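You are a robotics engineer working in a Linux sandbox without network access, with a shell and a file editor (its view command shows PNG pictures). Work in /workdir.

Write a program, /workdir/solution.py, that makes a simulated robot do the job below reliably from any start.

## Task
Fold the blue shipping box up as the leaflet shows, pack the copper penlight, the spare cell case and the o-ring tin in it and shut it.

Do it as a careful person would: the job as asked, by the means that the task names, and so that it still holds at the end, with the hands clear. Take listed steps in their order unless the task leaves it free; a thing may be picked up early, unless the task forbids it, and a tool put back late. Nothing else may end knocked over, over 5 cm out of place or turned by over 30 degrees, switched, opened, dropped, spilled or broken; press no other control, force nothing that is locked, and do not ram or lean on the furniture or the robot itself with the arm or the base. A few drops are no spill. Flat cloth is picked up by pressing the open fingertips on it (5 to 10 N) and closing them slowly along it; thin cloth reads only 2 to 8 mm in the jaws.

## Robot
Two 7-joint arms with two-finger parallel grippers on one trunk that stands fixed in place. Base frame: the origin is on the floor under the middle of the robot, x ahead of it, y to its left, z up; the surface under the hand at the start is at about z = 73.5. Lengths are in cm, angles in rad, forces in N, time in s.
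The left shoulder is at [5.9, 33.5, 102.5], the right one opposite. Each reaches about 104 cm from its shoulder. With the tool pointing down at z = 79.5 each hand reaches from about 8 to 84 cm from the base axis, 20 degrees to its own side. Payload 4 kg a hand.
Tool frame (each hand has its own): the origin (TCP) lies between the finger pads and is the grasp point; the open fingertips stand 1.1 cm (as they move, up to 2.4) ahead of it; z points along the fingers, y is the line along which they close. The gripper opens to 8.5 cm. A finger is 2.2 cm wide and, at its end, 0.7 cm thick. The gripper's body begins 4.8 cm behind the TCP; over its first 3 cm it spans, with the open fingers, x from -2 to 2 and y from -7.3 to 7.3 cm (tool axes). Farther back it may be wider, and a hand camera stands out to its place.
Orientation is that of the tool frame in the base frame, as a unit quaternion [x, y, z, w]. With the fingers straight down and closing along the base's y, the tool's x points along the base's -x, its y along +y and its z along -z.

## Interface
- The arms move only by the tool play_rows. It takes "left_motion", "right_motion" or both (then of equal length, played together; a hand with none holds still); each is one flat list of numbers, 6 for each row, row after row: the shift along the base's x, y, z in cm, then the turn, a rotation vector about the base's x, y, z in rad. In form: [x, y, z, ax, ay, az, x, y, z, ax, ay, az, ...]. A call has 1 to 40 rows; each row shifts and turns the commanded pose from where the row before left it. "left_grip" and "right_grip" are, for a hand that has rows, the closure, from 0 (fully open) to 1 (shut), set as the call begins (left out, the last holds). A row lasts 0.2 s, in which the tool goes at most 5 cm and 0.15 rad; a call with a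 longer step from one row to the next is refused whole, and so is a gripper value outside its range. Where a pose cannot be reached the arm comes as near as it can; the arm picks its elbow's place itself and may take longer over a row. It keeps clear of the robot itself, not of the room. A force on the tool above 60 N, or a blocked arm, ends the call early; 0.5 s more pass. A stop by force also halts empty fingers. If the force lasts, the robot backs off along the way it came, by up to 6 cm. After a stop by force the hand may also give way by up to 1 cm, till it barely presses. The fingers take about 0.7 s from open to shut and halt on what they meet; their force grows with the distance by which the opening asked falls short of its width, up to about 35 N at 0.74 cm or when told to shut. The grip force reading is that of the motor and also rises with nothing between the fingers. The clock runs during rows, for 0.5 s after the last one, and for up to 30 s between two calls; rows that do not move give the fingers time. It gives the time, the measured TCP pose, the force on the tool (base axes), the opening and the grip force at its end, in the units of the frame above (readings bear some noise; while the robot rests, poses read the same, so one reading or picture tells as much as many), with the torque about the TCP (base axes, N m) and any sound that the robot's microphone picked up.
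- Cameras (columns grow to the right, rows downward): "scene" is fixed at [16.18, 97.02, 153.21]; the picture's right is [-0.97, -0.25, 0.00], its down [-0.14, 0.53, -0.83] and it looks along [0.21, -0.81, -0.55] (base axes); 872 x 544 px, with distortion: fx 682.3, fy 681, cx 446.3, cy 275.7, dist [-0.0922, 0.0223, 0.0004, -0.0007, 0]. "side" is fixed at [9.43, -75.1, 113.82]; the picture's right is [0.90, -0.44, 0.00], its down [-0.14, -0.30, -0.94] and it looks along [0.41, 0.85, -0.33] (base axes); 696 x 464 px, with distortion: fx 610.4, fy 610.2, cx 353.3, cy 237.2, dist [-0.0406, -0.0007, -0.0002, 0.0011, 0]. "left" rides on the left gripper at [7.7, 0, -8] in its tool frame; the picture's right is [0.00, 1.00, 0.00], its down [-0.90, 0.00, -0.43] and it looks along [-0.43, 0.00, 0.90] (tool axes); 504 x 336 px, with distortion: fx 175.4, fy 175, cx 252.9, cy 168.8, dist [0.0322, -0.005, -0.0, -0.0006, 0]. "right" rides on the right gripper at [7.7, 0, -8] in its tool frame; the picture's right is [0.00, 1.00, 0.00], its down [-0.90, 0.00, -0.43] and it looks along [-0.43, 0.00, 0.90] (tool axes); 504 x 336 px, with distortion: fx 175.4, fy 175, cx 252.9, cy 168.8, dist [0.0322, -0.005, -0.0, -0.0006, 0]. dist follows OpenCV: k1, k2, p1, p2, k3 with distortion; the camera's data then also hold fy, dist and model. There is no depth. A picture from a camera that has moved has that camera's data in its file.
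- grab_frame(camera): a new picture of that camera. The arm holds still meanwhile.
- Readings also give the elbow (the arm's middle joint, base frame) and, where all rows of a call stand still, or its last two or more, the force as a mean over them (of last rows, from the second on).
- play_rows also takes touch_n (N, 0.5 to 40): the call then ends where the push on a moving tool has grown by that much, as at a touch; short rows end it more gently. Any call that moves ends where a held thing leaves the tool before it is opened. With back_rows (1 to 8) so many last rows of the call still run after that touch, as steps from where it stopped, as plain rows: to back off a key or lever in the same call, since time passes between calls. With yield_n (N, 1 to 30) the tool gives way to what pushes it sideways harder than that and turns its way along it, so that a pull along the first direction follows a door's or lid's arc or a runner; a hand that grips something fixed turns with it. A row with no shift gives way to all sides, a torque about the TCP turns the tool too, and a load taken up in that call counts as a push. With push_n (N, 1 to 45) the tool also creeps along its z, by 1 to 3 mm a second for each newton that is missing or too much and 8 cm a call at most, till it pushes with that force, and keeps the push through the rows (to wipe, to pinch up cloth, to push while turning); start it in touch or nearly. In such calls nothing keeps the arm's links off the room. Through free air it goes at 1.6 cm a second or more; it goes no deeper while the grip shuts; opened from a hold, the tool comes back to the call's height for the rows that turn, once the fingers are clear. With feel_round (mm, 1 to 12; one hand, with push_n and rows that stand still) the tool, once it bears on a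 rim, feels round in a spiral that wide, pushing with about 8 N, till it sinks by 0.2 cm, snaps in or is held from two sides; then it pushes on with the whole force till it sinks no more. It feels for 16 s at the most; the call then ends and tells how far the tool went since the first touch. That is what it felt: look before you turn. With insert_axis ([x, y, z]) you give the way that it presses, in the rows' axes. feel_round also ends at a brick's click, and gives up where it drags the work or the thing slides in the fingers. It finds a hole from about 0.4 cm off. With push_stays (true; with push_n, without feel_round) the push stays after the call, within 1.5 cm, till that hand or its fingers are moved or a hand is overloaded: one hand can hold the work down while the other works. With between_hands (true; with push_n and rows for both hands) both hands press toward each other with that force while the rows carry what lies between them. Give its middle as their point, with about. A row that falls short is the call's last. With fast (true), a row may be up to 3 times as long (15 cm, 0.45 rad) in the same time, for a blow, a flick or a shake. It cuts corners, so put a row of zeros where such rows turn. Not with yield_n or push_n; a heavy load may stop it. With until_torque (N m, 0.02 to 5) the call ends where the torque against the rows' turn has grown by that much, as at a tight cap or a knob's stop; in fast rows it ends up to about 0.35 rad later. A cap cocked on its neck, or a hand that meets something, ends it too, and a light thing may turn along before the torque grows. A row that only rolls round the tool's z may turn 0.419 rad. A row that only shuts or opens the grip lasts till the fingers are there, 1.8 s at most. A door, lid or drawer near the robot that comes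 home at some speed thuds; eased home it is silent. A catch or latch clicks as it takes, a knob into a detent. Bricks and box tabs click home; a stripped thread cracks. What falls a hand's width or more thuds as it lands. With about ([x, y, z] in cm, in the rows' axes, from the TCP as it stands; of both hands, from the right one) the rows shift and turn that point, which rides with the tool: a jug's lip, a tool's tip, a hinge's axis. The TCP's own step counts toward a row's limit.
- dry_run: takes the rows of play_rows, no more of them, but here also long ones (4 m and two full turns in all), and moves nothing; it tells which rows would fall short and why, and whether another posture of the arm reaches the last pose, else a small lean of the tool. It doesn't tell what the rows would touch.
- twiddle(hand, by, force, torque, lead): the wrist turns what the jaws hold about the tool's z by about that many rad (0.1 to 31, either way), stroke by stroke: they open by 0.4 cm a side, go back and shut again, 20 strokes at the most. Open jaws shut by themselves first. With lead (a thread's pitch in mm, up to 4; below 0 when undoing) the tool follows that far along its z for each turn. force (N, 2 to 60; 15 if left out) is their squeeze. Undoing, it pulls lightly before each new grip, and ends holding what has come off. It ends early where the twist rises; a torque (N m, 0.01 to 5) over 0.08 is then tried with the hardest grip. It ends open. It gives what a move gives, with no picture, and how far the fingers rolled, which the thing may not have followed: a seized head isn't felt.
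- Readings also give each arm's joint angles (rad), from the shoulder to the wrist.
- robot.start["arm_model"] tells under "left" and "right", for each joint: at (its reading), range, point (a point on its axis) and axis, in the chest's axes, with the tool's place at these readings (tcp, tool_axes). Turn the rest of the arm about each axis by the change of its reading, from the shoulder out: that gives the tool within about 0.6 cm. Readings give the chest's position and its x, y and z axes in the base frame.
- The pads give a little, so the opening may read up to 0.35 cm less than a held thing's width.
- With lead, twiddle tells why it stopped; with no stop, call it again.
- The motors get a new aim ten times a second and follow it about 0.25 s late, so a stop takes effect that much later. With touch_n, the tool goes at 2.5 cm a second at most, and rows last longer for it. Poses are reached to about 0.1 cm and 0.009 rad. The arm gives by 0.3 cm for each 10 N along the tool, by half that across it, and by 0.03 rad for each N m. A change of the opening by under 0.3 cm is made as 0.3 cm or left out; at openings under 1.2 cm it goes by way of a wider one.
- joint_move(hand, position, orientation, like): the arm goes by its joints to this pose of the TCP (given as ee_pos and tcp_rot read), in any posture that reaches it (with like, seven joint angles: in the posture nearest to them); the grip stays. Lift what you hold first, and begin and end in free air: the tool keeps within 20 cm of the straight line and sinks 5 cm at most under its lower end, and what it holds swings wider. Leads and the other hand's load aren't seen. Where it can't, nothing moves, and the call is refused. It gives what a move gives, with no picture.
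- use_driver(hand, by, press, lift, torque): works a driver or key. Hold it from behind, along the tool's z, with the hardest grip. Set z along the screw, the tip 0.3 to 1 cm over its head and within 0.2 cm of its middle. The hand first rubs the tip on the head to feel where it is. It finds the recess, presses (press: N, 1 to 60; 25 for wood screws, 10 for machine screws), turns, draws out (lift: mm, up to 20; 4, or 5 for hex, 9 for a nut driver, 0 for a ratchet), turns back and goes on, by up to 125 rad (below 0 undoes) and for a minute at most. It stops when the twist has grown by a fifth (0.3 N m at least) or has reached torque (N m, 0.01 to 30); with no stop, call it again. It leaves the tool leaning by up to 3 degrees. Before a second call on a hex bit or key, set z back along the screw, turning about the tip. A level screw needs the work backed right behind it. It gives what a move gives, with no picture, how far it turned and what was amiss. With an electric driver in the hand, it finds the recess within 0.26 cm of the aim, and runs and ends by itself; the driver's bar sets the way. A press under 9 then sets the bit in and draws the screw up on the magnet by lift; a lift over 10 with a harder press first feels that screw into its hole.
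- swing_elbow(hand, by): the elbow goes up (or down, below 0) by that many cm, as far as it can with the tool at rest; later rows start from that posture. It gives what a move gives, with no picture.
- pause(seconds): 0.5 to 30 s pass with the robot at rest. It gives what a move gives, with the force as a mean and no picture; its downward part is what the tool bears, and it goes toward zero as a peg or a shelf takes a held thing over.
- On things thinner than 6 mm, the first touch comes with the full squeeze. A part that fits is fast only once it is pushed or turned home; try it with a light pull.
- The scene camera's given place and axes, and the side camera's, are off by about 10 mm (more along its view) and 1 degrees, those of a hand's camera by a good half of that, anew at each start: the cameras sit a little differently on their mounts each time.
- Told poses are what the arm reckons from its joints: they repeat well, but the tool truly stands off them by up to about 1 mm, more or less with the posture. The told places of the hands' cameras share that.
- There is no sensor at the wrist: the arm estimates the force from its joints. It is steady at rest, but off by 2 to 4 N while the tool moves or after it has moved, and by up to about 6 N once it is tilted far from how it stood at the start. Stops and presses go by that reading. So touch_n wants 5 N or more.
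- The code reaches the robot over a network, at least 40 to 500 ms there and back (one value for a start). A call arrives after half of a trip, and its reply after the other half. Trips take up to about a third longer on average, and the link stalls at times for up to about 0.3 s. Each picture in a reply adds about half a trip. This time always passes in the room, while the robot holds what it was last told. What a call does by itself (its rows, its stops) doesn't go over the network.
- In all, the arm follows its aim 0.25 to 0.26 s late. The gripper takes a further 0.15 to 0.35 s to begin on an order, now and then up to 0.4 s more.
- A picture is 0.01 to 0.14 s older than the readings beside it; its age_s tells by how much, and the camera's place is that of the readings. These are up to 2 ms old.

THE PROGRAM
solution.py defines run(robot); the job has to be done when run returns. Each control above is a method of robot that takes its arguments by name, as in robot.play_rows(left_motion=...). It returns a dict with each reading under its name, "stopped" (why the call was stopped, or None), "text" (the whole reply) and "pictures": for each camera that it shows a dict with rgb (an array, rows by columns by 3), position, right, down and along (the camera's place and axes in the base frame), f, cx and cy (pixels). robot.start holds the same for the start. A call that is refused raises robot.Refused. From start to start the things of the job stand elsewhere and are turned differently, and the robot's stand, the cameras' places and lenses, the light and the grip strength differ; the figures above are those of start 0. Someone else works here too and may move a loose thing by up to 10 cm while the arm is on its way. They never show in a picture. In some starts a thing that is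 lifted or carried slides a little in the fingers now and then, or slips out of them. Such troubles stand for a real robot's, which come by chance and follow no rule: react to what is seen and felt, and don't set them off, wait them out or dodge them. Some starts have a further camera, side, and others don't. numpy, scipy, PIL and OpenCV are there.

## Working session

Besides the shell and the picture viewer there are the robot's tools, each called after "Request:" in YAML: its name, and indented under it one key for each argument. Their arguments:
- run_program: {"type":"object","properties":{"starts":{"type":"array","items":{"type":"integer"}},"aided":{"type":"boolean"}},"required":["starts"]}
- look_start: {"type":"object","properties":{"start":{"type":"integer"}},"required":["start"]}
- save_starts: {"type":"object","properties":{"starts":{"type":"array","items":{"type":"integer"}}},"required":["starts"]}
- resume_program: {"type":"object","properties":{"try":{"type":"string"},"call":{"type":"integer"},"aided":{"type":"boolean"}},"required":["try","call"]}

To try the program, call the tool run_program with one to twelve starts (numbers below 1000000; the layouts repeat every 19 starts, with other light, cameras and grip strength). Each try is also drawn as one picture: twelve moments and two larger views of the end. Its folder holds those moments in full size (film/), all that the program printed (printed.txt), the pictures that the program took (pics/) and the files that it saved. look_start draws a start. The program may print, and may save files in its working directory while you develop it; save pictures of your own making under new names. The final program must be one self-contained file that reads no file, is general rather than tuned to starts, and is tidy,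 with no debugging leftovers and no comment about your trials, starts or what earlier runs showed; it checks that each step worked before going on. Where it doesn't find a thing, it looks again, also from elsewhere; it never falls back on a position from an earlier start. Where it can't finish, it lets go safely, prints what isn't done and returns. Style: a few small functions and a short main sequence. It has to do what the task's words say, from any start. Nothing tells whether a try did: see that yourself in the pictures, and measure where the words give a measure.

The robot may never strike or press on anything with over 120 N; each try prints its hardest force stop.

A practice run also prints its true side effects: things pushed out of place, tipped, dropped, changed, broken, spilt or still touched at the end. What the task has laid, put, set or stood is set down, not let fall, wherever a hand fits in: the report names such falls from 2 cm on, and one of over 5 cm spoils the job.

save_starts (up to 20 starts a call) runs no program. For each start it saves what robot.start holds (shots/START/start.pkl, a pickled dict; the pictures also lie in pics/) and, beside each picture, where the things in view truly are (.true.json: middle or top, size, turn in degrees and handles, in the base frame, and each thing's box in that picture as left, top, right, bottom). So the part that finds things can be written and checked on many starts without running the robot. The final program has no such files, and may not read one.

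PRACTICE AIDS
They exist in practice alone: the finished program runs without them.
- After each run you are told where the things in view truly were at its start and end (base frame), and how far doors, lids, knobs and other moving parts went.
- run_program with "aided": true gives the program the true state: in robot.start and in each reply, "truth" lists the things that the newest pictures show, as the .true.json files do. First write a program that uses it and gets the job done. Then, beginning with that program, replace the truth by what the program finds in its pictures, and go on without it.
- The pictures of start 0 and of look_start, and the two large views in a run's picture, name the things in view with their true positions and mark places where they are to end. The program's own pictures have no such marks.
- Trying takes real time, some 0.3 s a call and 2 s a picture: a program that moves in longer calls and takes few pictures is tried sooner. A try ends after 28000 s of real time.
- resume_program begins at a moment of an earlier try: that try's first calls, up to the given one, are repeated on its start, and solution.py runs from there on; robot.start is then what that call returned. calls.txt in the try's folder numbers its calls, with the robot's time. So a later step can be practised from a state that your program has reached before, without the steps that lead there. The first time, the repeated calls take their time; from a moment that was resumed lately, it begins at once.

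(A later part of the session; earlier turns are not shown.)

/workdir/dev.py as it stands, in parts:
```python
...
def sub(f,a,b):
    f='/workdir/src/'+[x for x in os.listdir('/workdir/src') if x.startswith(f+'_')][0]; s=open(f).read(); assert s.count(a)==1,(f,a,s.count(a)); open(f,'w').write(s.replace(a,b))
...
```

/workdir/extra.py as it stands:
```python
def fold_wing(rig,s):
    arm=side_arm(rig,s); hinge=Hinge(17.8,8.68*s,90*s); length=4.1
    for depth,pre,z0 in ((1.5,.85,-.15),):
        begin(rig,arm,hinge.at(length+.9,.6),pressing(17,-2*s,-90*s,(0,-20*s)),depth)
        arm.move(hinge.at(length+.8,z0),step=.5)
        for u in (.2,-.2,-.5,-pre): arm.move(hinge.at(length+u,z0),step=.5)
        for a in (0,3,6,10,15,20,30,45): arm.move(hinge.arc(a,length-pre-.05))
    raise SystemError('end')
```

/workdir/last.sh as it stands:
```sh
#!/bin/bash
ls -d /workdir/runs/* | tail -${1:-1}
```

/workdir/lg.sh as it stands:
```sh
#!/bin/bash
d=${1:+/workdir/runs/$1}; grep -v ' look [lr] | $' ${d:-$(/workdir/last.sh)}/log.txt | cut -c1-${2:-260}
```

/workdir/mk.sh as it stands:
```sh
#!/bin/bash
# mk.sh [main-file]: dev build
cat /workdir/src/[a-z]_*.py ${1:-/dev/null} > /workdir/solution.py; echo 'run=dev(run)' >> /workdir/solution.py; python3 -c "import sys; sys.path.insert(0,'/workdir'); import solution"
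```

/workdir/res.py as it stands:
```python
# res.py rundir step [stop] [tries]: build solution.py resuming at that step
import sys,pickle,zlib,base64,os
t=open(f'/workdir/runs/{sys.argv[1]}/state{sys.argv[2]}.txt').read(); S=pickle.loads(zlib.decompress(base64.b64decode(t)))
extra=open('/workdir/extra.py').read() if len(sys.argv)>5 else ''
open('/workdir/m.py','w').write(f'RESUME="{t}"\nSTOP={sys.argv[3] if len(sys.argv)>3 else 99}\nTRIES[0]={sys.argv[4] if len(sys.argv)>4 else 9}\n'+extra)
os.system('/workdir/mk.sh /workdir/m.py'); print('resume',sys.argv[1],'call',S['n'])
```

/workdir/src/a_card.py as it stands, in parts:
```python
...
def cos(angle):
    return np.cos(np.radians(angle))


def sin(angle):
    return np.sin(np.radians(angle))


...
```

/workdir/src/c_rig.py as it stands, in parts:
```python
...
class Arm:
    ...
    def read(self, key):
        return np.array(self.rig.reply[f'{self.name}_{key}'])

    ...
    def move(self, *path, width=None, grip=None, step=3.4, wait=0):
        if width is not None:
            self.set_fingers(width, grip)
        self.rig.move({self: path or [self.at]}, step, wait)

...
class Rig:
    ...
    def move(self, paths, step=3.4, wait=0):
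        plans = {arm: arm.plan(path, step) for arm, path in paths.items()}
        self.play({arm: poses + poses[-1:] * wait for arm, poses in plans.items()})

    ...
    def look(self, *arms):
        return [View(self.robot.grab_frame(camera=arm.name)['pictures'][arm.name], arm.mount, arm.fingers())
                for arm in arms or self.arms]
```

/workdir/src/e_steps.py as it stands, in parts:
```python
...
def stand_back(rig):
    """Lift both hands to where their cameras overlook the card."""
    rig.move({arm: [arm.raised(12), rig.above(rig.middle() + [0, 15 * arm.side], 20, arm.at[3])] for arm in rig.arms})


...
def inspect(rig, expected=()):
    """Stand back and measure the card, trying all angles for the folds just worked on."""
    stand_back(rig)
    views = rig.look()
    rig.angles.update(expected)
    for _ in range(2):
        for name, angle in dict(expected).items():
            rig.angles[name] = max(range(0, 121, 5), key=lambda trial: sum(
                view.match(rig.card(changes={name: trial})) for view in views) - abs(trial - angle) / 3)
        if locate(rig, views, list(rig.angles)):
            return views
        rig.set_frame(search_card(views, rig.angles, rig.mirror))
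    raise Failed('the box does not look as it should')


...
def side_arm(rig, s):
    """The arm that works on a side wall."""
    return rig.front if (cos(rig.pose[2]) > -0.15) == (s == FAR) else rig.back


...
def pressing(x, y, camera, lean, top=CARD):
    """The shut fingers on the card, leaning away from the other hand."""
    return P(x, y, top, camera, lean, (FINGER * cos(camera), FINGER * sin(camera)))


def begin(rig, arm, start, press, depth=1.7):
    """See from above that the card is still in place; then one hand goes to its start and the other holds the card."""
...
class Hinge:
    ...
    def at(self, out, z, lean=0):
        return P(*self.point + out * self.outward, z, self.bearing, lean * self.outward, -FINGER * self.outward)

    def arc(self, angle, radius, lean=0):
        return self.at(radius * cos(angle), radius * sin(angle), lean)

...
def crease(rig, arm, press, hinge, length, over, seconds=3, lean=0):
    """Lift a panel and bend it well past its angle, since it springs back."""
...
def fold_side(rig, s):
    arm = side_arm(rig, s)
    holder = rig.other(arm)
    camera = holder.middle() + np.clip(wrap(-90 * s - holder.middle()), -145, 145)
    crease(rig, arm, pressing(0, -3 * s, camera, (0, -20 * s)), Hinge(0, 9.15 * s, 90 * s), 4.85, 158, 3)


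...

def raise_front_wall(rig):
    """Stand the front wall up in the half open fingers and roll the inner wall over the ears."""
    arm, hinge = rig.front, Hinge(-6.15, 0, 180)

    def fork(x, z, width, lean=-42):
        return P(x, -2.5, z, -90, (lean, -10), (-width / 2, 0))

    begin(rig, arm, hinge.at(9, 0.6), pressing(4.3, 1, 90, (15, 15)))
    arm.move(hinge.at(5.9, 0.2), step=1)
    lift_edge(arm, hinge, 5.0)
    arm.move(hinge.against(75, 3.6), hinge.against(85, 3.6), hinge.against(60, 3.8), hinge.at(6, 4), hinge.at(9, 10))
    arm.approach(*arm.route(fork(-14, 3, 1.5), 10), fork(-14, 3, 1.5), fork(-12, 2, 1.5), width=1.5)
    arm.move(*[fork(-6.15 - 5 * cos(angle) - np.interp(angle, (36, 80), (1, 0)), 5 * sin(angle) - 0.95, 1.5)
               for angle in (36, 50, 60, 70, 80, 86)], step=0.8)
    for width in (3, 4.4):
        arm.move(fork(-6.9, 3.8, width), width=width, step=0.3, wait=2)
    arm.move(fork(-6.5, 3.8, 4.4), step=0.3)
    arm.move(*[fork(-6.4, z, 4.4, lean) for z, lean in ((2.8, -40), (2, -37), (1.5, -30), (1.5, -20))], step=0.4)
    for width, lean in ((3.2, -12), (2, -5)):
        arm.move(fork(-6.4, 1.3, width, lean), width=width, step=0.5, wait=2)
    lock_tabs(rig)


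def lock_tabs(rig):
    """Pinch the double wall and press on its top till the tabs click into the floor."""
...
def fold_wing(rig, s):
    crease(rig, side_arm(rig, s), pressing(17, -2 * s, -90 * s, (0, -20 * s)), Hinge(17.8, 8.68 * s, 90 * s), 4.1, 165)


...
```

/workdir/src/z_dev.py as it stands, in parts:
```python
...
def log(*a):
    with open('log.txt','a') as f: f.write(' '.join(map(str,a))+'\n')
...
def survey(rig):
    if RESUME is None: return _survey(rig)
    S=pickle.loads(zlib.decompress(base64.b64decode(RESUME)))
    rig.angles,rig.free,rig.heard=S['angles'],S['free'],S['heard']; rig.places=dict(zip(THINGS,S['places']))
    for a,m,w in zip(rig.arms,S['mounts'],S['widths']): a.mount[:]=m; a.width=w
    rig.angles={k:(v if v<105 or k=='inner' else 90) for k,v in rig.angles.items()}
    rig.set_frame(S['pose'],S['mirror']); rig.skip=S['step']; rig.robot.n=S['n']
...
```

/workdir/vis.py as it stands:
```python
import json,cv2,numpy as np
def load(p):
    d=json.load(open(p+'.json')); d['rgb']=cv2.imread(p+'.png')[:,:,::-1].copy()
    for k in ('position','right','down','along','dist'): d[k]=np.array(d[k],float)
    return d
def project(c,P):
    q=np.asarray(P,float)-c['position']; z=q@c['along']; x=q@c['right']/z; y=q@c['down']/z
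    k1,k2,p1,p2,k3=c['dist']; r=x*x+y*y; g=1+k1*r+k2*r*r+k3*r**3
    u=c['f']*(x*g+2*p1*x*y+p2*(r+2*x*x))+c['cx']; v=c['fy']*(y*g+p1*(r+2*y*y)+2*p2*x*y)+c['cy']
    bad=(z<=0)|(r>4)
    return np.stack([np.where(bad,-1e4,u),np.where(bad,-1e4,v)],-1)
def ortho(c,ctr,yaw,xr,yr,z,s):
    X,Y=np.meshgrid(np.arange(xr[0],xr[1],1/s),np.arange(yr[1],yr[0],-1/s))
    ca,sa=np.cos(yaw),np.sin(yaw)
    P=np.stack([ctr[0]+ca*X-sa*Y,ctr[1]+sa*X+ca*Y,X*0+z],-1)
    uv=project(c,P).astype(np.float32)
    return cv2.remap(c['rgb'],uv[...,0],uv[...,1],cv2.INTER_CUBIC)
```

Request:
resume_program:
  try: "040_start26"
  call: 38
  aided: true

```text
start 26: the program ran to its end; ended at 105 s after 12 calls; force stops 0; side effects: none; picture: runs/043_start26/film.png
truly, at the start (base frame, cm): blue shipping box middle [44.4, -1.7, 73.6], turned -91.0 degrees; copper penlight middle [54.6, 16.9, 74.5], turned 6.0 degrees; blue shipping box inside top [44.5, -1.7, 73.8], turned -91.0 degrees; spare cell case middle [58.6, -24.8, 74.4], turned -50.0 degrees; o-ring tin middle [32.0, -28.5, 74.4], turned -46.0 degrees; lamp thumb nut middle [46.5, -55.0, 82.3], turned -90.0 degrees; burnt board middle [55.5, -41.5, 74.9], turned -90.0 degrees; ribbed parts rest middle [45.0, -41.5, 74.1], turned -90.0 degrees; front frame middle [46.5, -60.0, 81.1], turned -90.0 degrees; cover pane middle [46.5, -60.0, 80.4], turned -90.0 degrees; reflector block middle [46.5, -60.0, 79.2], turned -90.0 degrees; spacer plate middle [46.5, -60.0, 78.0], turned -90.0 degrees; new board middle [46.5, -60.0, 77.5], turned -90.0 degrees; blue shipping box left side middle [44.6, 9.9, 73.6], turned to 0.0 degrees (shut 90.0, open 0.0); blue shipping box left back ear middle [53.1,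 9.7, 73.6], turned to 0.0 degrees (shut 90.0, open 0.0); blue shipping box right back ear middle [52.6, -13.4, 73.6], turned to 0.0 degrees (shut 90.0, open 0.0)
truly, at the end (base frame, cm): blue shipping box middle [44.3, -1.8, 73.6], turned -91.0 degrees; copper penlight middle [59.9, 17.8, 74.5], turned 36.0 degrees; blue shipping box inside top [44.4, -1.8, 73.8], turned -91.0 degrees; spare cell case middle [62.9, -29.4, 74.4], turned -49.0 degrees; o-ring tin middle [32.0, -28.5, 74.4], turned -46.0 degrees; blue shipping box left back ear middle [52.9, 8.0, 76.0], turned to -12.7 degrees (shut 90.0, open 0.0); blue shipping box left side middle [44.5, 7.6, 76.1], turned to 84.0 degrees (shut 90.0, open 0.0); blue shipping box right back ear middle [52.5, -13.5, 73.7], turned to 0.1 degrees (shut 90.0, open 0.0); blue shipping box right side middle [44.0, -13.3, 73.7], turned to 0.1 degrees (shut 90.0, open 0.0); blue shipping box left front ear middle [35.8, 8.5, 76.0], turned to -12.7 degrees (shut 90.0, open 0.0); blue shipping box right lid wing middle [60.9, -12.6, 73.7], turned to 0.0 degrees (shut 90.0, open 0.0); blue shipping box left lid wing middle [61.4, 8.3, 73.7], turned to -0.0 degrees (shut 90.0, open 0.0); yellow fuse middle [50.5, 29.5, 75.6], turned -90.0 degrees; blue shipping box right front ear middle [35.3, -13.1, 73.7], turned to 0.0 degrees (shut 90.0, open 0.0); blue shipping box back wall middle [52.8, -1.9, 73.6], turned to -0.0 degrees (shut 90.0, open 0.0); fuse stand middle [50.5, 29.5, 74.2], turned -90.0 degrees
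truly, parts that move: blue shipping box left side turns from 90 (shut) to 0 (open) degrees: 0 at the start, 0 to 147.3 on the way, 84 at the end; blue shipping box left back ear turns from 90 (shut) to 0 (open) degrees: 0 at the start, -30 to 0.1 on the way, -12.7 at the end; blue shipping box right back ear turns from 90 (shut) to 0 (open) degrees: 0 at the start, 0 to 0.1 on the way, 0.1 at the end; blue shipping box right side turns from 90 (shut) to 0 (open) degrees: 0 at the start, 0 to 0.1 on the way, 0.1 at the end; blue shipping box right lid wing turns from 90 (shut) to 0 (open) degrees: 0 at the start, 0 to 0 on the way, 0 at the end; blue shipping box left lid wing turns from 90 (shut) to 0 (open) degrees: 0 at the start, 0 to 0 on the way, -0 at the end; blue shipping box left front ear turns from 90 (shut) to 0 (open) degrees: -0 at the start, -30.1 to -0 on the way, -12.7 at the end; blue shipping box right front ear turns from 90 (shut) to 0 (open) degrees: -0 at the start, -0 to -0 on the way, 0 at the end
```

```bash
cd /workdir; ./lg.sh | grep -v "stand_back.*| $\|^   fit\|begin.*| $" | sed 's/ w0.0//g'
```

```text
== step 2 call 38 fold a side up
[39] 82s begin f:0.05,-14.89,11.98 F 1,-0,0 b:-0.05,3.06,12.01 F 2,2,-2 | box 0.1,-0.1 0
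[43] 88s lift_edge f:0.05,-14.04,-0.06 F 0,-14,5 (oth -2,8,34) | 
[44] 92s lift_edge f:0.07,-11.54,4.21 F -0,-9,9 (oth -2,8,34) | fS=62
[45] 95s crease f:-0.07,-6.29,2.39 F -4,-10,16 (oth -2,8,33) | fS=143 fEf=-16 fEb=-16
[46] 99s crease (oth -4,-8,8) (oth -2,7,36) | fS=147 fEf=-30 fEb=-30
[47] 101s crease f:-0.02,-13.01,4.85 F 1,-0,0 (oth -2,8,34) | fS=84 fEf=-13 fEb=-13
   err 0.15,-0.05 0.1 fS 65/84
PRINT fold a side up: not yet
END no more tries
```

```bash
cd /workdir && python3 - <<'EOF'
from dev import *
sub('e','4.85, 158, 3)','4.85, 141, 7)')
sub('e','range(0, 121, 5)','range(0, angle + 21, 5)')
s=open('src/e_steps.py').read()
a=s.index('    arm.move(*[fork(-6.15 - 5'); b=s.index('    lock_tabs(rig)\n')
s=s[:a]+'''    arm.move(*[fork(-6.15 - 5 * cos(angle) - np.interp(angle, (36, 80), (1, 0)), 5 * sin(angle) - 0.95, 1.5)
               for angle in (36, 50, 60, 70, 78)], step=0.8)
    for x, z, width, lean in ROLL:
        arm.move(fork(x, z, width, -lean), width=width, step=0.3, wait=1)
'''+s[b:]
s=s.replace('def raise_front_wall(','''ROLL = ((-7.2, 3.9, 3, 42), (-6.9, 3.9, 4.4, 42), (-6.7, 2.4, 4.4, 42), (-6.5, 1.5, 3.9, 42),
        (-6.5, 1.4, 3.1, 38), (-6.5, 1.8, 2.3, 26), (-6.45, 2, 1.6, 12))


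def raise_front_wall(''')
open('src/e_steps.py','w').write(s)
sub('z',"v<105 or k=='inner' else 90","v<110 else 75")
EOF
python3 res.py 041_start26 10 14 1
```

```text
resume 041_start26 call 134
```

Request:
resume_program:
  try: "041_start26"
  call: 134
  aided: true

```text
start 26: the program ran to its end; ended at 439 s after 53 calls; force stops 0; side effects: none; picture: runs/044_start26/film.png
truly, at the start (base frame, cm): blue shipping box middle [44.4, -1.7, 73.6], turned -91.0 degrees; copper penlight middle [54.6, 16.9, 74.5], turned 6.0 degrees; blue shipping box inside top [44.5, -1.7, 73.8], turned -91.0 degrees; spare cell case middle [58.6, -24.8, 74.4], turned -50.0 degrees; o-ring tin middle [32.0, -28.5, 74.4], turned -46.0 degrees; lamp thumb nut middle [46.5, -55.0, 82.3], turned -90.0 degrees; burnt board middle [55.5, -41.5, 74.9], turned -90.0 degrees; ribbed parts rest middle [45.0, -41.5, 74.1], turned -90.0 degrees; front frame middle [46.5, -60.0, 81.1], turned -90.0 degrees; cover pane middle [46.5, -60.0, 80.4], turned -90.0 degrees; reflector block middle [46.5, -60.0, 79.2], turned -90.0 degrees; spacer plate middle [46.5, -60.0, 78.0], turned -90.0 degrees; new board middle [46.5, -60.0, 77.5], turned -90.0 degrees; blue shipping box left side middle [44.6, 9.9, 73.6], turned to 0.0 degrees (shut 90.0, open 0.0); blue shipping box left back ear middle [53.1, 9.7, 73.6], turned to 0.0 degrees (shut 90.0, open 0.0); blue shipping box right back ear middle [52.6, -13.4, 73.6], turned to 0.0 degrees (shut 90.0, open 0.0)
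truly, at the end (base frame, cm): blue shipping box middle [44.6, 3.3, 73.7], turned 180.0 degrees; copper penlight middle [59.9, 17.8, 74.5], turned 36.0 degrees; blue shipping box inside top [44.6, 3.1, 73.8], turned 180.0 degrees; spare cell case middle [62.9, -29.4, 74.4], turned -49.0 degrees; o-ring tin middle [32.0, -28.5, 74.4], turned -46.0 degrees; blue shipping box wall top middle [44.7, 9.2, 78.5], turned to 79.0 degrees (shut 90.0, open 0.0); blue shipping box front wall middle [44.7, 9.5, 76.1], turned to 89.5 degrees (shut 90.0, open 0.0); blue shipping box inner wall middle [44.7, 8.8, 76.2], turned to 100.0 degrees (shut 90.0, open 0.0); blue shipping box left front ear middle [50.9, 9.1, 76.1], turned to 89.6 degrees (shut 90.0, open 0.0); blue shipping box right front ear middle [38.4, 9.2, 76.1], turned to 89.6 degrees (shut 90.0, open 0.0); blue shipping box right lid wing middle [35.9, -13.6, 75.4], turned to 92.7 degrees (shut 90.0, open 0.0); blue shipping box lid middle [44.5, -13.3, 73.7], turned to 0.1 degrees (shut 90.0, open 0.0); blue shipping box lid flap middle [44.5, -20.9, 73.7], turned to 0.2 degrees (shut 90.0, open 0.0); blue shipping box left side middle [53.8, 3.3, 76.1], turned to 88.7 degrees (shut 90.0, open 0.0); blue shipping box right side middle [35.4, 3.4, 76.1], turned to 88.7 degrees (shut 90.0, open 0.0); blue shipping box left lid wing middle [55.0, -13.7, 73.9], turned to 7.2 degrees (shut 90.0, open 0.0)
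truly, parts that move: blue shipping box left side turns from 90 (shut) to 0 (open) degrees: 0 at the start, 0 to 88.8 on the way, 88.7 at the end; blue shipping box left back ear turns from 90 (shut) to 0 (open) degrees: 0 at the start, 0 to 89.9 on the way, 89.8 at the end; blue shipping box right back ear turns from 90 (shut) to 0 (open) degrees: 0 at the start, 0 to 91.1 on the way, 91 at the end; blue shipping box right front ear turns from 90 (shut) to 0 (open) degrees: 90.6 at the start, 89.6 to 110.8 on the way, 89.6 at the end; blue shipping box left front ear turns from 90 (shut) to 0 (open) degrees: 91 at the start, 89.4 to 104.9 on the way, 89.6 at the end; blue shipping box wall top turns from 90 (shut) to 0 (open) degrees: 0.4 at the start, 0.4 to 80.8 on the way, 79 at the end; blue shipping box front wall turns from 90 (shut) to 0 (open) degrees: 0.1 at the start, -0.1 to 94.1 on the way, 89.5 at the end; blue shipping box lid turns from 90 (shut) to 0 (open) degrees: -0 at the start, -0.1 to 0.1 on the way, 0.1 at the end
```

```bash
cd /workdir && cat > lg.sh <<'EOF'
#!/bin/bash
d=${1:+/workdir/runs/$1}; grep -v ' look [lr] | $\|stand_back.*| $\|begin.*| $' ${d:-$(/workdir/last.sh)}/log.txt | sed 's/ w0.0//g; s/^   fit .* met/   met/' | cut -c1-${2:-260}
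EOF
./lg.sh
```

```text
== step 10 call 134 lock the front wall
[135] 322s begin f:-15.16,0.00,12.00 F 0,-1,-0 b:4.23,0.98,12.04 F 4,-0,-1 | box -0.1,-0.1 -0 TOP=6 IW=69 fS=74 fEf=91 fEb=90 nS=70 nEf=91 nEb=91
[139] 329s raise_front_wall f:-12.07,0.03,0.28 F -1,-1,1 (oth 8,-2,33) | IW=84
[140] 331s lift_edge f:-11.78,-0.06,-0.08 F -21,2,6 (oth 10,-2,34) | box -0.1,-0.2 1 IW=89
[141] 334s lift_edge f:-8.32,0.03,4.06 F -3,-1,1 (oth 11,-2,34) | FW=67 IW=69
[142] 336s raise_front_wall f:-15.17,-0.03,10.03 F 1,-1,-1 (oth 10,-2,34) | FW=37
[143] 341s raise_front_wall f:-12.00,-2.55,2.02 F -1,-2,-0 w1.5 (oth 10,-2,34) | 
[144] 344s raise_front_wall f:-7.31,-2.49,4.04 F -1,-2,-1 w1.5 (oth 10,-2,34) | FW=89 IW=65 fEf=94 nEf=100
[145] 346s raise_front_wall f:-7.32,-2.45,3.92 F -1,-2,-2 w3.1 (oth 10,-2,34) | FW=94 IW=63 fEf=105 nEf=106
[146] 348s raise_front_wall f:-6.94,-2.47,3.94 F 0,-3,1 w4.4 (oth 10,-2,34) | FW=78 IW=76 fEf=91 nEf=91
[147] 351s raise_front_wall f:-6.42,-2.51,3.25 F 3,-2,15 w4.6 (oth 9,-3,33) | FW=83 IW=80 fEf=94 nS=74 nEf=98
[148] 353s raise_front_wall f:-6.06,-2.54,2.72 F 5,-1,23 w4.2 (oth 9,-3,33) | FW=90 IW=89 fS=80 fEf=104 nS=80 nEf=110
[149] 355s raise_front_wall f:-5.81,-2.62,3.02 F 7,-1,28 w4.0 (oth 9,-3,33) | IW=94 nS=82
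[150] 357s raise_front_wall f:-6.10,-2.69,2.84 F -0,-1,1 w2.8 !! stopped: stopped in row 3 (left hand): the held thing left the tool; the commanded pose is now the measured one | IW=120 fS=85 fEf=89 nS=92 nEf=99
[151] 358s raise_front_wall f:-6.10,-2.74,2.82 F 4,-1,17 w2.8 b:4.37,0.96,0.19 F 13,0,39 | 
[152] 360s raise_front_wall f:-5.87,-2.82,3.23 F 3,1,19 w2.4 (oth 12,-1,39) | TOP=11 IW=123
[153] 362s lock_tabs f:-5.29,-2.90,3.33 F 1,2,29 w2.1 (oth 12,-1,39) | TOP=17 IW=127 nEf=94
[154] 365s lock_tabs (oth -3,-1,12) b:-5.62,3.95,6.39 F -1,1,-1 | TOP=55 IW=121 fS=88 nS=88 nEf=90
[155] 368s lock_tabs (oth -3,-2,8) b:-5.51,3.87,5.17 F 7,1,19 | box -0.1,-0.3 1 tilt1 TOP=59
[156] 369s lock_tabs b:-5.48,3.88,4.98 F 7,1,23 | TOP=79 IW=101
[157] 370s lock_tabs b:-5.51,3.88,4.95 F 9,2,32 !! heard: click, click | 
[158] 372s lock_tabs b:-5.41,3.85,9.01 F 4,-1,-1 | box 0.1,-0.1 1
[159] 374s lock_tabs f:-10.56,-2.59,1.69 F 1,-2,3 w1.0 | box -4.8,-0.1 -0
[160] 376s lock_tabs f:-5.74,-2.51,1.47 F 1,-1,1 w3.0 | box 0.1,-0.1 -0
   met 0.94
   err -0.18,-0.11 0.1 fS 91/89 nS 91/89 nEf 71/90 fEf 86/90 nEb 88/91 fEb 94/90 IW 14/100 TOP 38/79 FW 85/90
== step 11 call 163 fold a lid wing
[164] 384s begin f:17.07,-2.01,11.94 F 1,-0,0 b:17.86,13.57,12.02 F 2,0,-1 | box -0.2,-0.1 -0
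[168] 391s lift_edge (oth -0,-4,20) b:17.81,12.63,-0.04 F 1,14,5 | 
[169] 394s lift_edge (oth 0,-5,20) b:17.83,10.68,3.45 F 4,9,6 | nW=60
[170] 397s crease (oth 0,-5,20) b:17.79,5.87,1.19 F -0,1,2 | nW=160
[171] 401s crease (oth 0,-5,20) | 
[172] 403s crease (oth 0,-5,20) b:17.84,11.84,4.12 F 2,0,-2 | nW=93
   met 0.99
   err -0.20,-0.11 0.1 fS 91/89 nS 91/89 nEf 79/90 fEf 87/90 nEb 90/91 fEb 95/90 IW 40/100 TOP 54/79 FW 87/90 nW 96/93
== step 12 call 175 fold a lid wing
[180] 421s lift_edge f:17.80,-12.62,0.13 F 4,-11,-1 (oth 3,3,36) | fW=3
[181] 424s lift_edge f:17.78,-10.23,3.31 F 0,-1,-0 (oth 3,3,36) | fW=7
[182] 426s crease f:17.85,-5.92,1.16 F 1,-2,0 (oth 3,4,36) | 
[183] 430s crease (oth 3,3,36) | 
[184] 433s crease f:17.88,-11.77,4.08 F 1,-1,-1 (oth 3,3,36) | 
   met 0.99
   err -0.18,-0.03 0.3 fS 91/89 nS 91/89 nEf 87/90 fEf 88/90 nEb 95/91 fEb 95/90 IW 46/100 TOP 50/79 FW 87/90 nW 96/93 fW 10/7
PRINT fold a lid wing: not yet
END no more tries
```

```bash
cd /workdir && sed -n '/step 12/,$p' runs/044_start26/log.txt | head -7; grep "\[17[345]\]" runs/044_start26/log.txt; cat > extra.py <<'EOF'
def lift_edge(arm, hinge, length):
    arm.move(hinge.at(length + 0.8, -0.15),step=.5)
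    arm.move(hinge.at(length + 0.2, -0.15),step=.5)
    arm.move(hinge.at(length - 0.9, -0.15), step=0.5)
    for A in ((0,2,4,7),(11,16),(22,),(30,),(40,),(50,60)):
        arm.move(*[hinge.at(length * cos(angle) - np.interp(angle, (15, 50), (0.95, 0.5)), 0.92 * length * sin(angle)) for angle in A])
        if A[0] in (11,30): arm.rig.look(arm)
    raise SystemError('end')
EOF
python3 res.py 044_start26 12 99 1 x
```

```text
== step 12 call 175 fold a lid wing
[176] 414s begin f:17.75,-13.69,11.95 F -0,-1,0 w0.0 J 0.73,1.31,0.02,0.09,-0.02,1.75,-0.72 b:16.99,2.00,12.01 F 2,-1,-0 w0.0 | 
[177] 0s begin look l | 
[178] 416s begin f:17.76,-13.66,0.56 F 1,-1,-0 w0.0 b:16.96,2.03,1.50 F 3,1,0 w0.0 | 
[179] 419s begin b:17.12,1.95,0.18 F 3,4,36 w0.0 | 
[180] 421s lift_edge f:17.80,-12.62,0.13 F 4,-11,-1 w0.0 (oth 3,3,36) | fW=3
[181] 424s lift_edge f:17.78,-10.23,3.31 F 0,-1,-0 w0.0 (oth 3,3,36) | fW=7
[173] 407s stand_back f:-10.15,-0.00,19.99 F 0,-1,0 w0.0 b:19.92,0.05,20.01 F 2,1,-1 w0.0 | 
[174] 0s inspect look l | 
[175] 0s inspect look r | 
resume 044_start26 call 175
```

Request:
resume_program:
  try: "044_start26"
  call: 175
  aided: true

```text
start 26: the program ran to its end; ended at 432 s after 15 calls; force stops 0; side effects: box lid is still touched; picture: runs/045_start26/film.png
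truly, at the start (base frame, cm): blue shipping box middle [44.4, -1.7, 73.6], turned -91.0 degrees; copper penlight middle [54.6, 16.9, 74.5], turned 6.0 degrees; blue shipping box inside top [44.5, -1.7, 73.8], turned -91.0 degrees; spare cell case middle [58.6, -24.8, 74.4], turned -50.0 degrees; o-ring tin middle [32.0, -28.5, 74.4], turned -46.0 degrees; lamp thumb nut middle [46.5, -55.0, 82.3], turned -90.0 degrees; burnt board middle [55.5, -41.5, 74.9], turned -90.0 degrees; ribbed parts rest middle [45.0, -41.5, 74.1], turned -90.0 degrees; front frame middle [46.5, -60.0, 81.1], turned -90.0 degrees; cover pane middle [46.5, -60.0, 80.4], turned -90.0 degrees; reflector block middle [46.5, -60.0, 79.2], turned -90.0 degrees; spacer plate middle [46.5, -60.0, 78.0], turned -90.0 degrees; new board middle [46.5, -60.0, 77.5], turned -90.0 degrees; blue shipping box left side middle [44.6, 9.9, 73.6], turned to 0.0 degrees (shut 90.0, open 0.0); blue shipping box left back ear middle [53.1, 9.7, 73.6], turned to 0.0 degrees (shut 90.0, open 0.0); blue shipping box right back ear middle [52.6, -13.4, 73.6], turned to 0.0 degrees (shut 90.0, open 0.0)
truly, at the end (base frame, cm): blue shipping box middle [44.7, 3.4, 73.7], turned 180.0 degrees; copper penlight middle [59.9, 17.8, 74.5], turned 36.0 degrees; blue shipping box inside top [44.7, 3.2, 73.8], turned 180.0 degrees; spare cell case middle [62.9, -29.4, 74.4], turned -49.0 degrees; o-ring tin middle [32.0, -28.5, 74.4], turned -46.0 degrees; blue shipping box lid middle [44.6, -13.3, 73.6], turned to 0.1 degrees (shut 90.0, open 0.0); blue shipping box left lid wing middle [55.0, -13.6, 73.9], turned to 10.0 degrees (shut 90.0, open 0.0); blue shipping box right lid wing middle [36.0, -13.5, 75.4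], turned to 92.7 degrees (shut 90.0, open 0.0); blue shipping box lid flap middle [44.6, -20.9, 73.6], turned to 0.2 degrees (shut 90.0, open 0.0); blue shipping box back wall middle [44.6, -5.2, 73.6], turned to -0.1 degrees (shut 90.0, open 0.0); blue shipping box right back ear middle [38.1, -2.4, 76.1], turned to 91.0 degrees (shut 90.0, open 0.0); blue shipping box left back ear middle [51.2, -2.5, 76.1], turned to 89.8 degrees (shut 90.0, open 0.0); blue shipping box left side middle [53.9, 3.3, 76.1], turned to 88.7 degrees (shut 90.0, open 0.0); blue shipping box right side middle [35.5, 3.4, 76.1], turned to 88.7 degrees (shut 90.0, open 0.0); blue shipping box inner wall middle [44.7, 8.8, 76.2], turned to 100.0 degrees (shut 90.0, open 0.0); blue shipping box wall top middle [44.7, 9.2, 78.5], turned to 79.0 degrees (shut 90.0, open 0.0)
truly, parts that move: blue shipping box left side turns from 90 (shut) to 0 (open) degrees: 0 at the start, 0 to 88.8 on the way, 88.7 at the end; blue shipping box left back ear turns from 90 (shut) to 0 (open) degrees: 0 at the start, 0 to 89.9 on the way, 89.8 at the end; blue shipping box right back ear turns from 90 (shut) to 0 (open) degrees: 0 at the start, 0 to 91.1 on the way, 91 at the end; blue shipping box inner wall turns from 90 (shut) to 0 (open) degrees: 68.7 at the start, 62.7 to 126.6 on the way, 100 at the end; blue shipping box right front ear turns from 90 (shut) to 0 (open) degrees: 90.6 at the start, 89.6 to 110.8 on the way, 89.6 at the end; blue shipping box left front ear turns from 90 (shut) to 0 (open) degrees: 90.9 at the start, 89.4 to 104.9 on the way, 89.6 at the end; blue shipping box wall top turns from 90 (shut) to 0 (open) degrees: 6.2 at the start, 4.7 to 80.8 on the way, 79 at the end;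 blue shipping box front wall turns from 90 (shut) to 0 (open) degrees: 0.2 at the start, -0.1 to 94.1 on the way, 89.5 at the end
```

```bash
cd /workdir && cat $(./last.sh)/log.txt
```

```text
== step 12 call 175 fold a lid wing
[176] 413s begin f:17.80,-13.75,11.96 F -0,-1,-0 w0.0 J 0.73,1.30,0.02,0.10,-0.02,1.74,-0.72 b:16.94,1.99,11.96 F 4,0,0 w0.0 | box -0.2,-0.1 -0 TOP=79 IW=100 fS=89 fEb=90 nS=89 nEb=91 nW=93
[177] 0s begin look l | 
[178] 415s begin f:17.84,-13.73,0.51 F 0,-1,-0 w0.0 b:16.96,2.01,1.47 F 2,-1,-2 w0.0 | 
[179] 417s begin b:16.93,1.91,0.19 F 4,3,37 w0.0 | 
[180] 420s lift_edge f:17.80,-13.60,-0.09 F 0,-1,1 w0.0 (oth 4,3,36) | 
[181] 421s lift_edge f:17.69,-13.07,-0.08 F 0,-2,1 w0.0 (oth 4,3,36) | 
[182] 422s lift_edge f:17.74,-12.64,0.08 F 3,-12,-0 w0.0 (oth 4,3,36) | fW=3
[183] 424s lift_edge f:17.74,-12.57,0.63 F 4,-12,-1 w0.0 (oth 4,3,37) | fW=11
[184] 426s lift_edge f:17.73,-12.44,1.18 F 4,-13,-1 w0.0 (oth 4,3,37) | fW=19
[185] 0s lift_edge look l | 
[186] 428s lift_edge f:17.72,-12.28,1.60 F 2,-9,0 w0.0 (oth 4,4,37) | fW=25
[187] 429s lift_edge f:17.63,-12.06,2.05 F 2,-11,-0 w0.0 (oth 4,3,36) | fW=29
[188] 0s lift_edge look l | 
[189] 431s lift_edge f:17.77,-11.13,2.41 F 1,-1,1 w0.0 (oth 4,3,37) | fW=10
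[190] 432s lift_edge f:17.77,-10.20,3.25 F -0,-2,-1 w0.0 (oth 4,3,36) | 
END end
```

```bash
cd /workdir && python3 - <<'EOF'
from dev import *
sub('e','''    arm.move(*[hinge.at(length * cos(angle) - np.interp(angle, (15, 50), (0.95, 0.5)), 0.92 * length * sin(angle))
               for angle in (0, 2, 4, 7, 11, 16, 22, 30, 40, 50, 60)])
''','''    arm.move(*[hinge.arc(angle, length - np.interp(angle, (0, 15, 40, 60), (0.95, 1.1, 1.1, 0.8)))
               for angle in (0, 2, 5, 9, 15, 22, 30, 40, 50, 60)])
''')
sub('e','crease(rig, side_arm(rig, s), pressing(17, -2 * s, -90 * s, (0, -20 * s)),','crease(rig, rig.back, pressing(14, -2 * s, 180, (-20, 0)),')
EOF
python3 res.py 044_start26 11 99 1
```

```text
resume 044_start26 call 163
```

Request:
resume_program:
  try: "044_start26"
  call: 163
  aided: true

```text
start 26: the program ran to its end; ended at 596 s after 96 calls; force stops 0; side effects: bx tin is still touched; picture: runs/046_start26/film.png
truly, at the start (base frame, cm): blue shipping box middle [44.4, -1.7, 73.6], turned -91.0 degrees; copper penlight middle [54.6, 16.9, 74.5], turned 6.0 degrees; blue shipping box inside top [44.5, -1.7, 73.8], turned -91.0 degrees; spare cell case middle [58.6, -24.8, 74.4], turned -50.0 degrees; o-ring tin middle [32.0, -28.5, 74.4], turned -46.0 degrees; lamp thumb nut middle [46.5, -55.0, 82.3], turned -90.0 degrees; burnt board middle [55.5, -41.5, 74.9], turned -90.0 degrees; ribbed parts rest middle [45.0, -41.5, 74.1], turned -90.0 degrees; front frame middle [46.5, -60.0, 81.1], turned -90.0 degrees; cover pane middle [46.5, -60.0, 80.4], turned -90.0 degrees; reflector block middle [46.5, -60.0, 79.2], turned -90.0 degrees; spacer plate middle [46.5, -60.0, 78.0], turned -90.0 degrees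; new board middle [46.5, -60.0, 77.5], turned -90.0 degrees; blue shipping box left side middle [44.6, 9.9, 73.6], turned to 0.0 degrees (shut 90.0, open 0.0); blue shipping box left back ear middle [53.1, 9.7, 73.6], turned to 0.0 degrees (shut 90.0, open 0.0); blue shipping box right back ear middle [52.6, -13.4, 73.6], turned to 0.0 degrees (shut 90.0, open 0.0)
truly, at the end (base frame, cm): blue shipping box middle [44.5, 3.9, 73.6], turned 180.0 degrees; copper penlight middle [42.7, -0.1, 74.8], turned 94.0 degrees; blue shipping box inside top [44.5, 3.7, 73.8], turned 180.0 degrees; spare cell case middle [41.7, 4.8, 74.7], turned -90.0 degrees; o-ring tin middle [44.5, -16.1, 93.7], turned -46.0 degrees; blue shipping box lid flap middle [44.5, -8.2, 88.5], turned to 79.2 degrees (shut 90.0, open 0.0); blue shipping box lid middle [44.5, -7.8, 82.2], turned to 25.9 degrees (shut 90.0, open 0.0); blue shipping box wall top middle [44.5, 9.7, 78.5], turned to 78.8 degrees (shut 90.0, open 0.0); blue shipping box right lid wing middle [35.9, -6.3, 83.1], turned to 91.9 degrees (shut 90.0, open 0.0); blue shipping box left lid wing middle [53.2, -6.3, 83.1], turned to 92.8 degrees (shut 90.0, open 0.0); blue shipping box front wall middle [44.5, 10.1, 76.1], turned to 89.5 degrees (shut 90.0, open 0.0); blue shipping box inner wall middle [44.5, 9.4, 76.2], turned to 100.2 degrees (shut 90.0, open 0.0); blue shipping box right front ear middle [38.3, 9.7, 76.1], turned to 89.6 degrees (shut 90.0, open 0.0); blue shipping box left front ear middle [50.8, 9.7, 76.1], turned to 89.6 degrees (shut 90.0, open 0.0); blue shipping box right side middle [35.3, 3.9, 76.1], turned to 88.7 degrees (shut 90.0, open 0.0); blue shipping box left side middle [53.8, 3.9, 76.1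], turned to 88.7 degrees (shut 90.0, open 0.0)
truly, parts that move: blue shipping box left side turns from 90 (shut) to 0 (open) degrees: 0 at the start, 0 to 88.8 on the way, 88.7 at the end; blue shipping box left back ear turns from 90 (shut) to 0 (open) degrees: 0 at the start, 0 to 89.9 on the way, 89.7 at the end; blue shipping box right back ear turns from 90 (shut) to 0 (open) degrees: 0 at the start, 0 to 91.1 on the way, 90.9 at the end; blue shipping box inner wall turns from 90 (shut) to 0 (open) degrees: 68.7 at the start, 62.7 to 126.6 on the way, 100.2 at the end; blue shipping box right front ear turns from 90 (shut) to 0 (open) degrees: 90.6 at the start, 89.6 to 110.8 on the way, 89.6 at the end; blue shipping box left front ear turns from 90 (shut) to 0 (open) degrees: 90.9 at the start, 89.4 to 104.9 on the way, 89.6 at the end; blue shipping box wall top turns from 90 (shut) to 0 (open) degrees: 6.2 at the start, 4.7 to 80.8 on the way, 78.8 at the end; blue shipping box front wall turns from 90 (shut) to 0 (open) degrees: 0.2 at the start, -0.1 to 94.1 on the way, 89.5 at the end
```

```bash
cd /workdir; ./lg.sh
```

```text
== step 11 call 163 fold a lid wing
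[164] 384s begin f:14.05,-1.88,11.97 F 2,-2,-2 b:17.83,13.67,12.01 F 2,-1,-1 | box -0.2,-0.1 -0 TOP=79 IW=100 fS=89 fEb=90 nS=89 nEb=91
[168] 391s lift_edge (oth -0,-4,21) b:17.81,12.64,-0.03 F 2,16,4 | 
[169] 394s lift_edge (oth 0,-8,20) b:17.84,10.74,3.02 F 1,6,2 | box -0.2,-0.2 -1 nW=54
[170] 396s crease (oth 1,-8,20) b:17.71,5.79,1.19 F 2,0,6 | nW=159
[171] 400s crease (oth 0,-8,20) | 
[172] 403s crease (oth 0,-8,19) b:17.77,11.74,4.14 F 2,1,-2 | nW=92
[173] 407s stand_back f:-10.07,0.18,19.88 F 0,-2,0 b:19.84,-0.12,19.99 F 2,-0,-1 | box -0.4,0.1 -0 FW=90 fEf=90 nEf=90
   met 0.99
   err -0.15,-0.11 -0.6 fS 91/89 nS 91/89 nEf 86/90 fEf 86/90 nEb 85/91 fEb 95/90 IW 40/100 TOP 51/79 FW 87/90 nW 95/92
== step 12 call 175 fold a lid wing
[176] 413s begin f:14.07,2.10,11.93 F 1,-1,-0 b:17.81,-13.75,11.85 F 2,1,-2 | box -0.2,-0.1 1
[180] 420s lift_edge (oth -2,4,25) b:17.84,-12.69,0.09 F 2,-14,0 | fW=2
[181] 423s lift_edge (oth -2,4,25) b:17.78,-10.62,3.06 F 2,-5,1 | fW=63
[182] 426s crease (oth -2,4,25) b:17.72,-5.90,1.21 F 1,-0,3 | fW=160
[183] 430s crease (oth -2,4,25) | 
[184] 432s crease (oth -2,4,25) b:17.80,-11.72,4.15 F 2,0,-1 | fW=93
   met 0.97
   err -0.11,-0.07 -0.0 fS 91/89 nS 91/89 nEf 87/90 fEf 86/90 nEb 86/91 fEb 93/90 IW 46/100 TOP 49/79 FW 88/90 nW 95/92 fW 95/93
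== step 13 call 187 fold the lid flap
[192] 448s lift_edge (oth -5,1,23) b:26.14,0.01,-0.04 F 14,0,2 | 
[193] 451s lift_edge (oth -6,1,23) b:24.63,-0.05,3.17 F 12,4,7 | FLAP=53
[194] 453s crease (oth -6,0,23) b:20.06,-0.06,2.11 F 10,2,5 | FLAP=138
[195] 457s crease (oth -6,0,23) (oth 10,2,5) | 
[196] 459s crease (oth -5,1,23) b:25.35,0.00,4.14 F 4,-2,-0 | FLAP=79
   met 0.99
   err -0.14,-0.14 -0.2 fS 91/89 nS 91/89 nEf 86/90 fEf 85/90 nEb 86/91 fEb 94/90 IW 44/100 TOP 48/79 FW 88/90 nW 94/92 fW 95/93 FLAP 80/79
== step 14 call 199 raise the back wall
[204] 475s raise_back_wall (oth -4,-1,18) b:22.07,-0.02,-0.01 F 12,1,2 | box -0.3,-0.1 0 FLAP=94
[205] 479s raise_back_wall (oth -4,-2,18) b:16.62,-0.04,9.63 F 9,1,7 | LID=58 FLAP=80
[206] 482s raise_back_wall (oth -4,-2,18) b:21.62,0.02,2.90 F 2,-1,-2 | LID=25
[207] 486s raise_back_wall (oth -4,-2,18) b:11.83,-0.06,1.76 F 2,-1,0 | BW=7 LID=43
[208] 489s raise_back_wall (oth -4,-3,17) b:6.13,-0.13,4.83 F 6,2,17 | BW=86 LID=27
[209] 493s raise_back_wall (oth -5,-3,17) (oth 7,1,18) | 
[210] 498s raise_back_wall (oth -4,-2,18) b:20.29,-0.09,10.02 F 1,2,-1 | 
[211] 500s stand_back f:-10.18,-0.08,20.05 F 1,-1,0 b:19.83,-0.02,20.03 F 2,1,-1 | BW=44
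   met 0.97
   err -0.22,-0.04 -0.3 fS 91/89 nS 91/89 nEf 86/90 fEf 85/90 nEb 86/91 fEb 94/90 IW 44/100 TOP 49/79 FW 88/90 nW 94/92 fW 95/93 FLAP 84/79 BW 46/44 LID 25/26
== step 15 call 213 pack the copper penlight
[214] 508s pick_up f:-14.04,-15.35,9.08 F 1,-1,-1 w4.3 | 
   find copper penlight 59.66,17.78,125.54 true [59.9, 17.8, 74.5] 126.0 0
[216] 511s pick_up f:-14.06,-15.29,0.57 F 1,-1,0 w4.2 | 
[217] 513s pick_up f:-14.11,-15.29,0.58 F 1,-1,-0 w2.3 | 
[218] 514s pick_up f:-14.13,-15.28,2.10 F 0,-1,-2 w2.3 | 
[219] 516s make_room b:27.95,0.56,21.99 F 3,1,-1 | 
[220] 520s carry f:3.12,2.04,6.98 F 1,-3,-0 w2.3 | 
[221] 521s carry f:3.29,1.96,1.89 F 1,-1,-0 w2.3 | 
[222] 523s carry f:3.35,1.98,0.84 F 1,-0,1 w2.3 | 
[223] 525s let_go f:3.35,2.01,0.77 F 1,-1,0 w3.2 | 
[224] 527s let_go f:3.37,1.97,12.08 F 2,-2,-1 w3.2 | 
[225] 530s overlook f:0.07,2.99,14.05 F 2,-1,0 w8.5 | 
   find copper penlight 42.50,0.12,180.00 true [42.7, 0.3, 74.8] 181.0 0
[227] 532s pack f:-0.09,2.97,20.01 F 1,-2,0 w8.5 | 
   met 0.86
   err -0.30,-0.05 -0.3 fS 91/89 nS 91/89 nEf 86/90 fEf 85/90 nEb 87/91 fEb 93/90 IW 46/100 TOP 52/79 FW 88/90 nW 96/92 fW 99/93 FLAP 84/79 BW 46/44 LID 24/26
== step 16 call 230 pack the spare cell case
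[231] 541s pick_up b:33.07,-17.98,8.94 F 4,-1,-0 w6.2 | 
   find spare cell case 62.34,-29.87,40.60 true [62.9, -29.4, 74.4] 41.0 0
[233] 544s pick_up b:33.45,-17.70,0.61 F 1,2,0 w6.2 | 
[234] 546s pick_up b:33.45,-17.73,0.72 F 0,1,2 w4.0 | 
[235] 548s pick_up b:33.49,-17.75,2.11 F 3,-0,-0 w4.0 | 
[236] 550s make_room f:-28.07,0.29,22.00 F 1,-2,-1 w8.5 | 
[237] 552s carry b:33.45,-20.00,7.04 F 1,0,-3 w4.0 | 
[238] 555s carry b:1.96,-19.98,7.04 F 3,-0,-1 w4.0 | 
[239] 558s carry b:-1.07,3.39,7.08 F 1,0,-2 w4.0 | 
[240] 560s carry b:-1.12,3.39,1.86 F 3,0,-1 w4.0 | 
[241] 562s carry b:-1.18,3.39,0.98 F 3,1,4 w4.0 | 
[242] 564s let_go b:-1.13,3.39,0.83 F 3,0,3 w4.9 | 
[243] 565s let_go b:-1.07,3.45,12.06 F 3,1,-1 w4.9 | 
[244] 567s overlook b:-0.07,3.00,13.96 F 3,0,-1 w8.5 | 
   find spare cell case 41.25,4.75,180.00 true [41.7, 4.8, 74.7] 0.0 0
[246] 569s pack b:0.03,3.03,20.05 F 1,-0,0 w8.5 | 
   met 0.91
   err -0.25,-0.04 -0.1 fS 92/89 nS 90/89 nEf 86/90 fEf 85/90 nEb 87/91 fEb 93/90 IW 44/100 TOP 53/79 FW 87/90 nW 94/92 fW 95/93 FLAP 85/79 BW 44/43 LID 25/26
== step 17 call 249 pack the o-ring tin
[250] 579s pick_up b:32.47,12.67,8.98 F 1,1,-0 w7.1 J 0.11,0.28,-0.05,2.38,0.03,0.48,0.60 | 
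   find o-ring tin 31.88,-28.62,90.00 true [32.0, -28.5, 74.4] 44.0 0
[252] 583s pick_up b:32.21,12.57,0.59 F 1,0,0 w7.1 J 0.17,0.57,-0.00,2.46,0.05,0.11,0.56 | 
[253] 585s pick_up b:32.24,12.56,0.68 F 0,0,2 w4.9 J 0.17,0.55,-0.00,2.46,0.05,0.14,0.56 | 
[254] 586s pick_up b:32.22,12.58,2.10 F 1,0,-3 w4.9 J 0.17,0.50,-0.01,2.45,0.05,0.20,0.56 | 
[255] 589s make_room f:-27.91,0.40,21.99 F 1,-1,0 w8.5 | 
[256] 592s carry b:32.23,17.58,7.03 F 2,0,1 w4.9 J -0.07,0.28,-0.35,2.53,0.29,0.36,0.25 !! right hand out of reach, approached as far as the arm can: row 5 (row 5: joint 4 at its end (1 is at the shoulder); short by 2.3 cm and 0.0 rad) | 
PRINT pack the o-ring tin: right hand out of reach, approached as far as the arm can
   met 0.84
   err -0.30,-0.04 -0.2 fS 91/89 nS 90/89 nEf 86/90 fEf 84/90 nEb 89/91 fEb 94/90 IW 44/100 TOP 50/79 FW 86/90 nW 93/92 fW 95/93 FLAP 81/79 BW 41/43 LID 30/26
END no more tries
```

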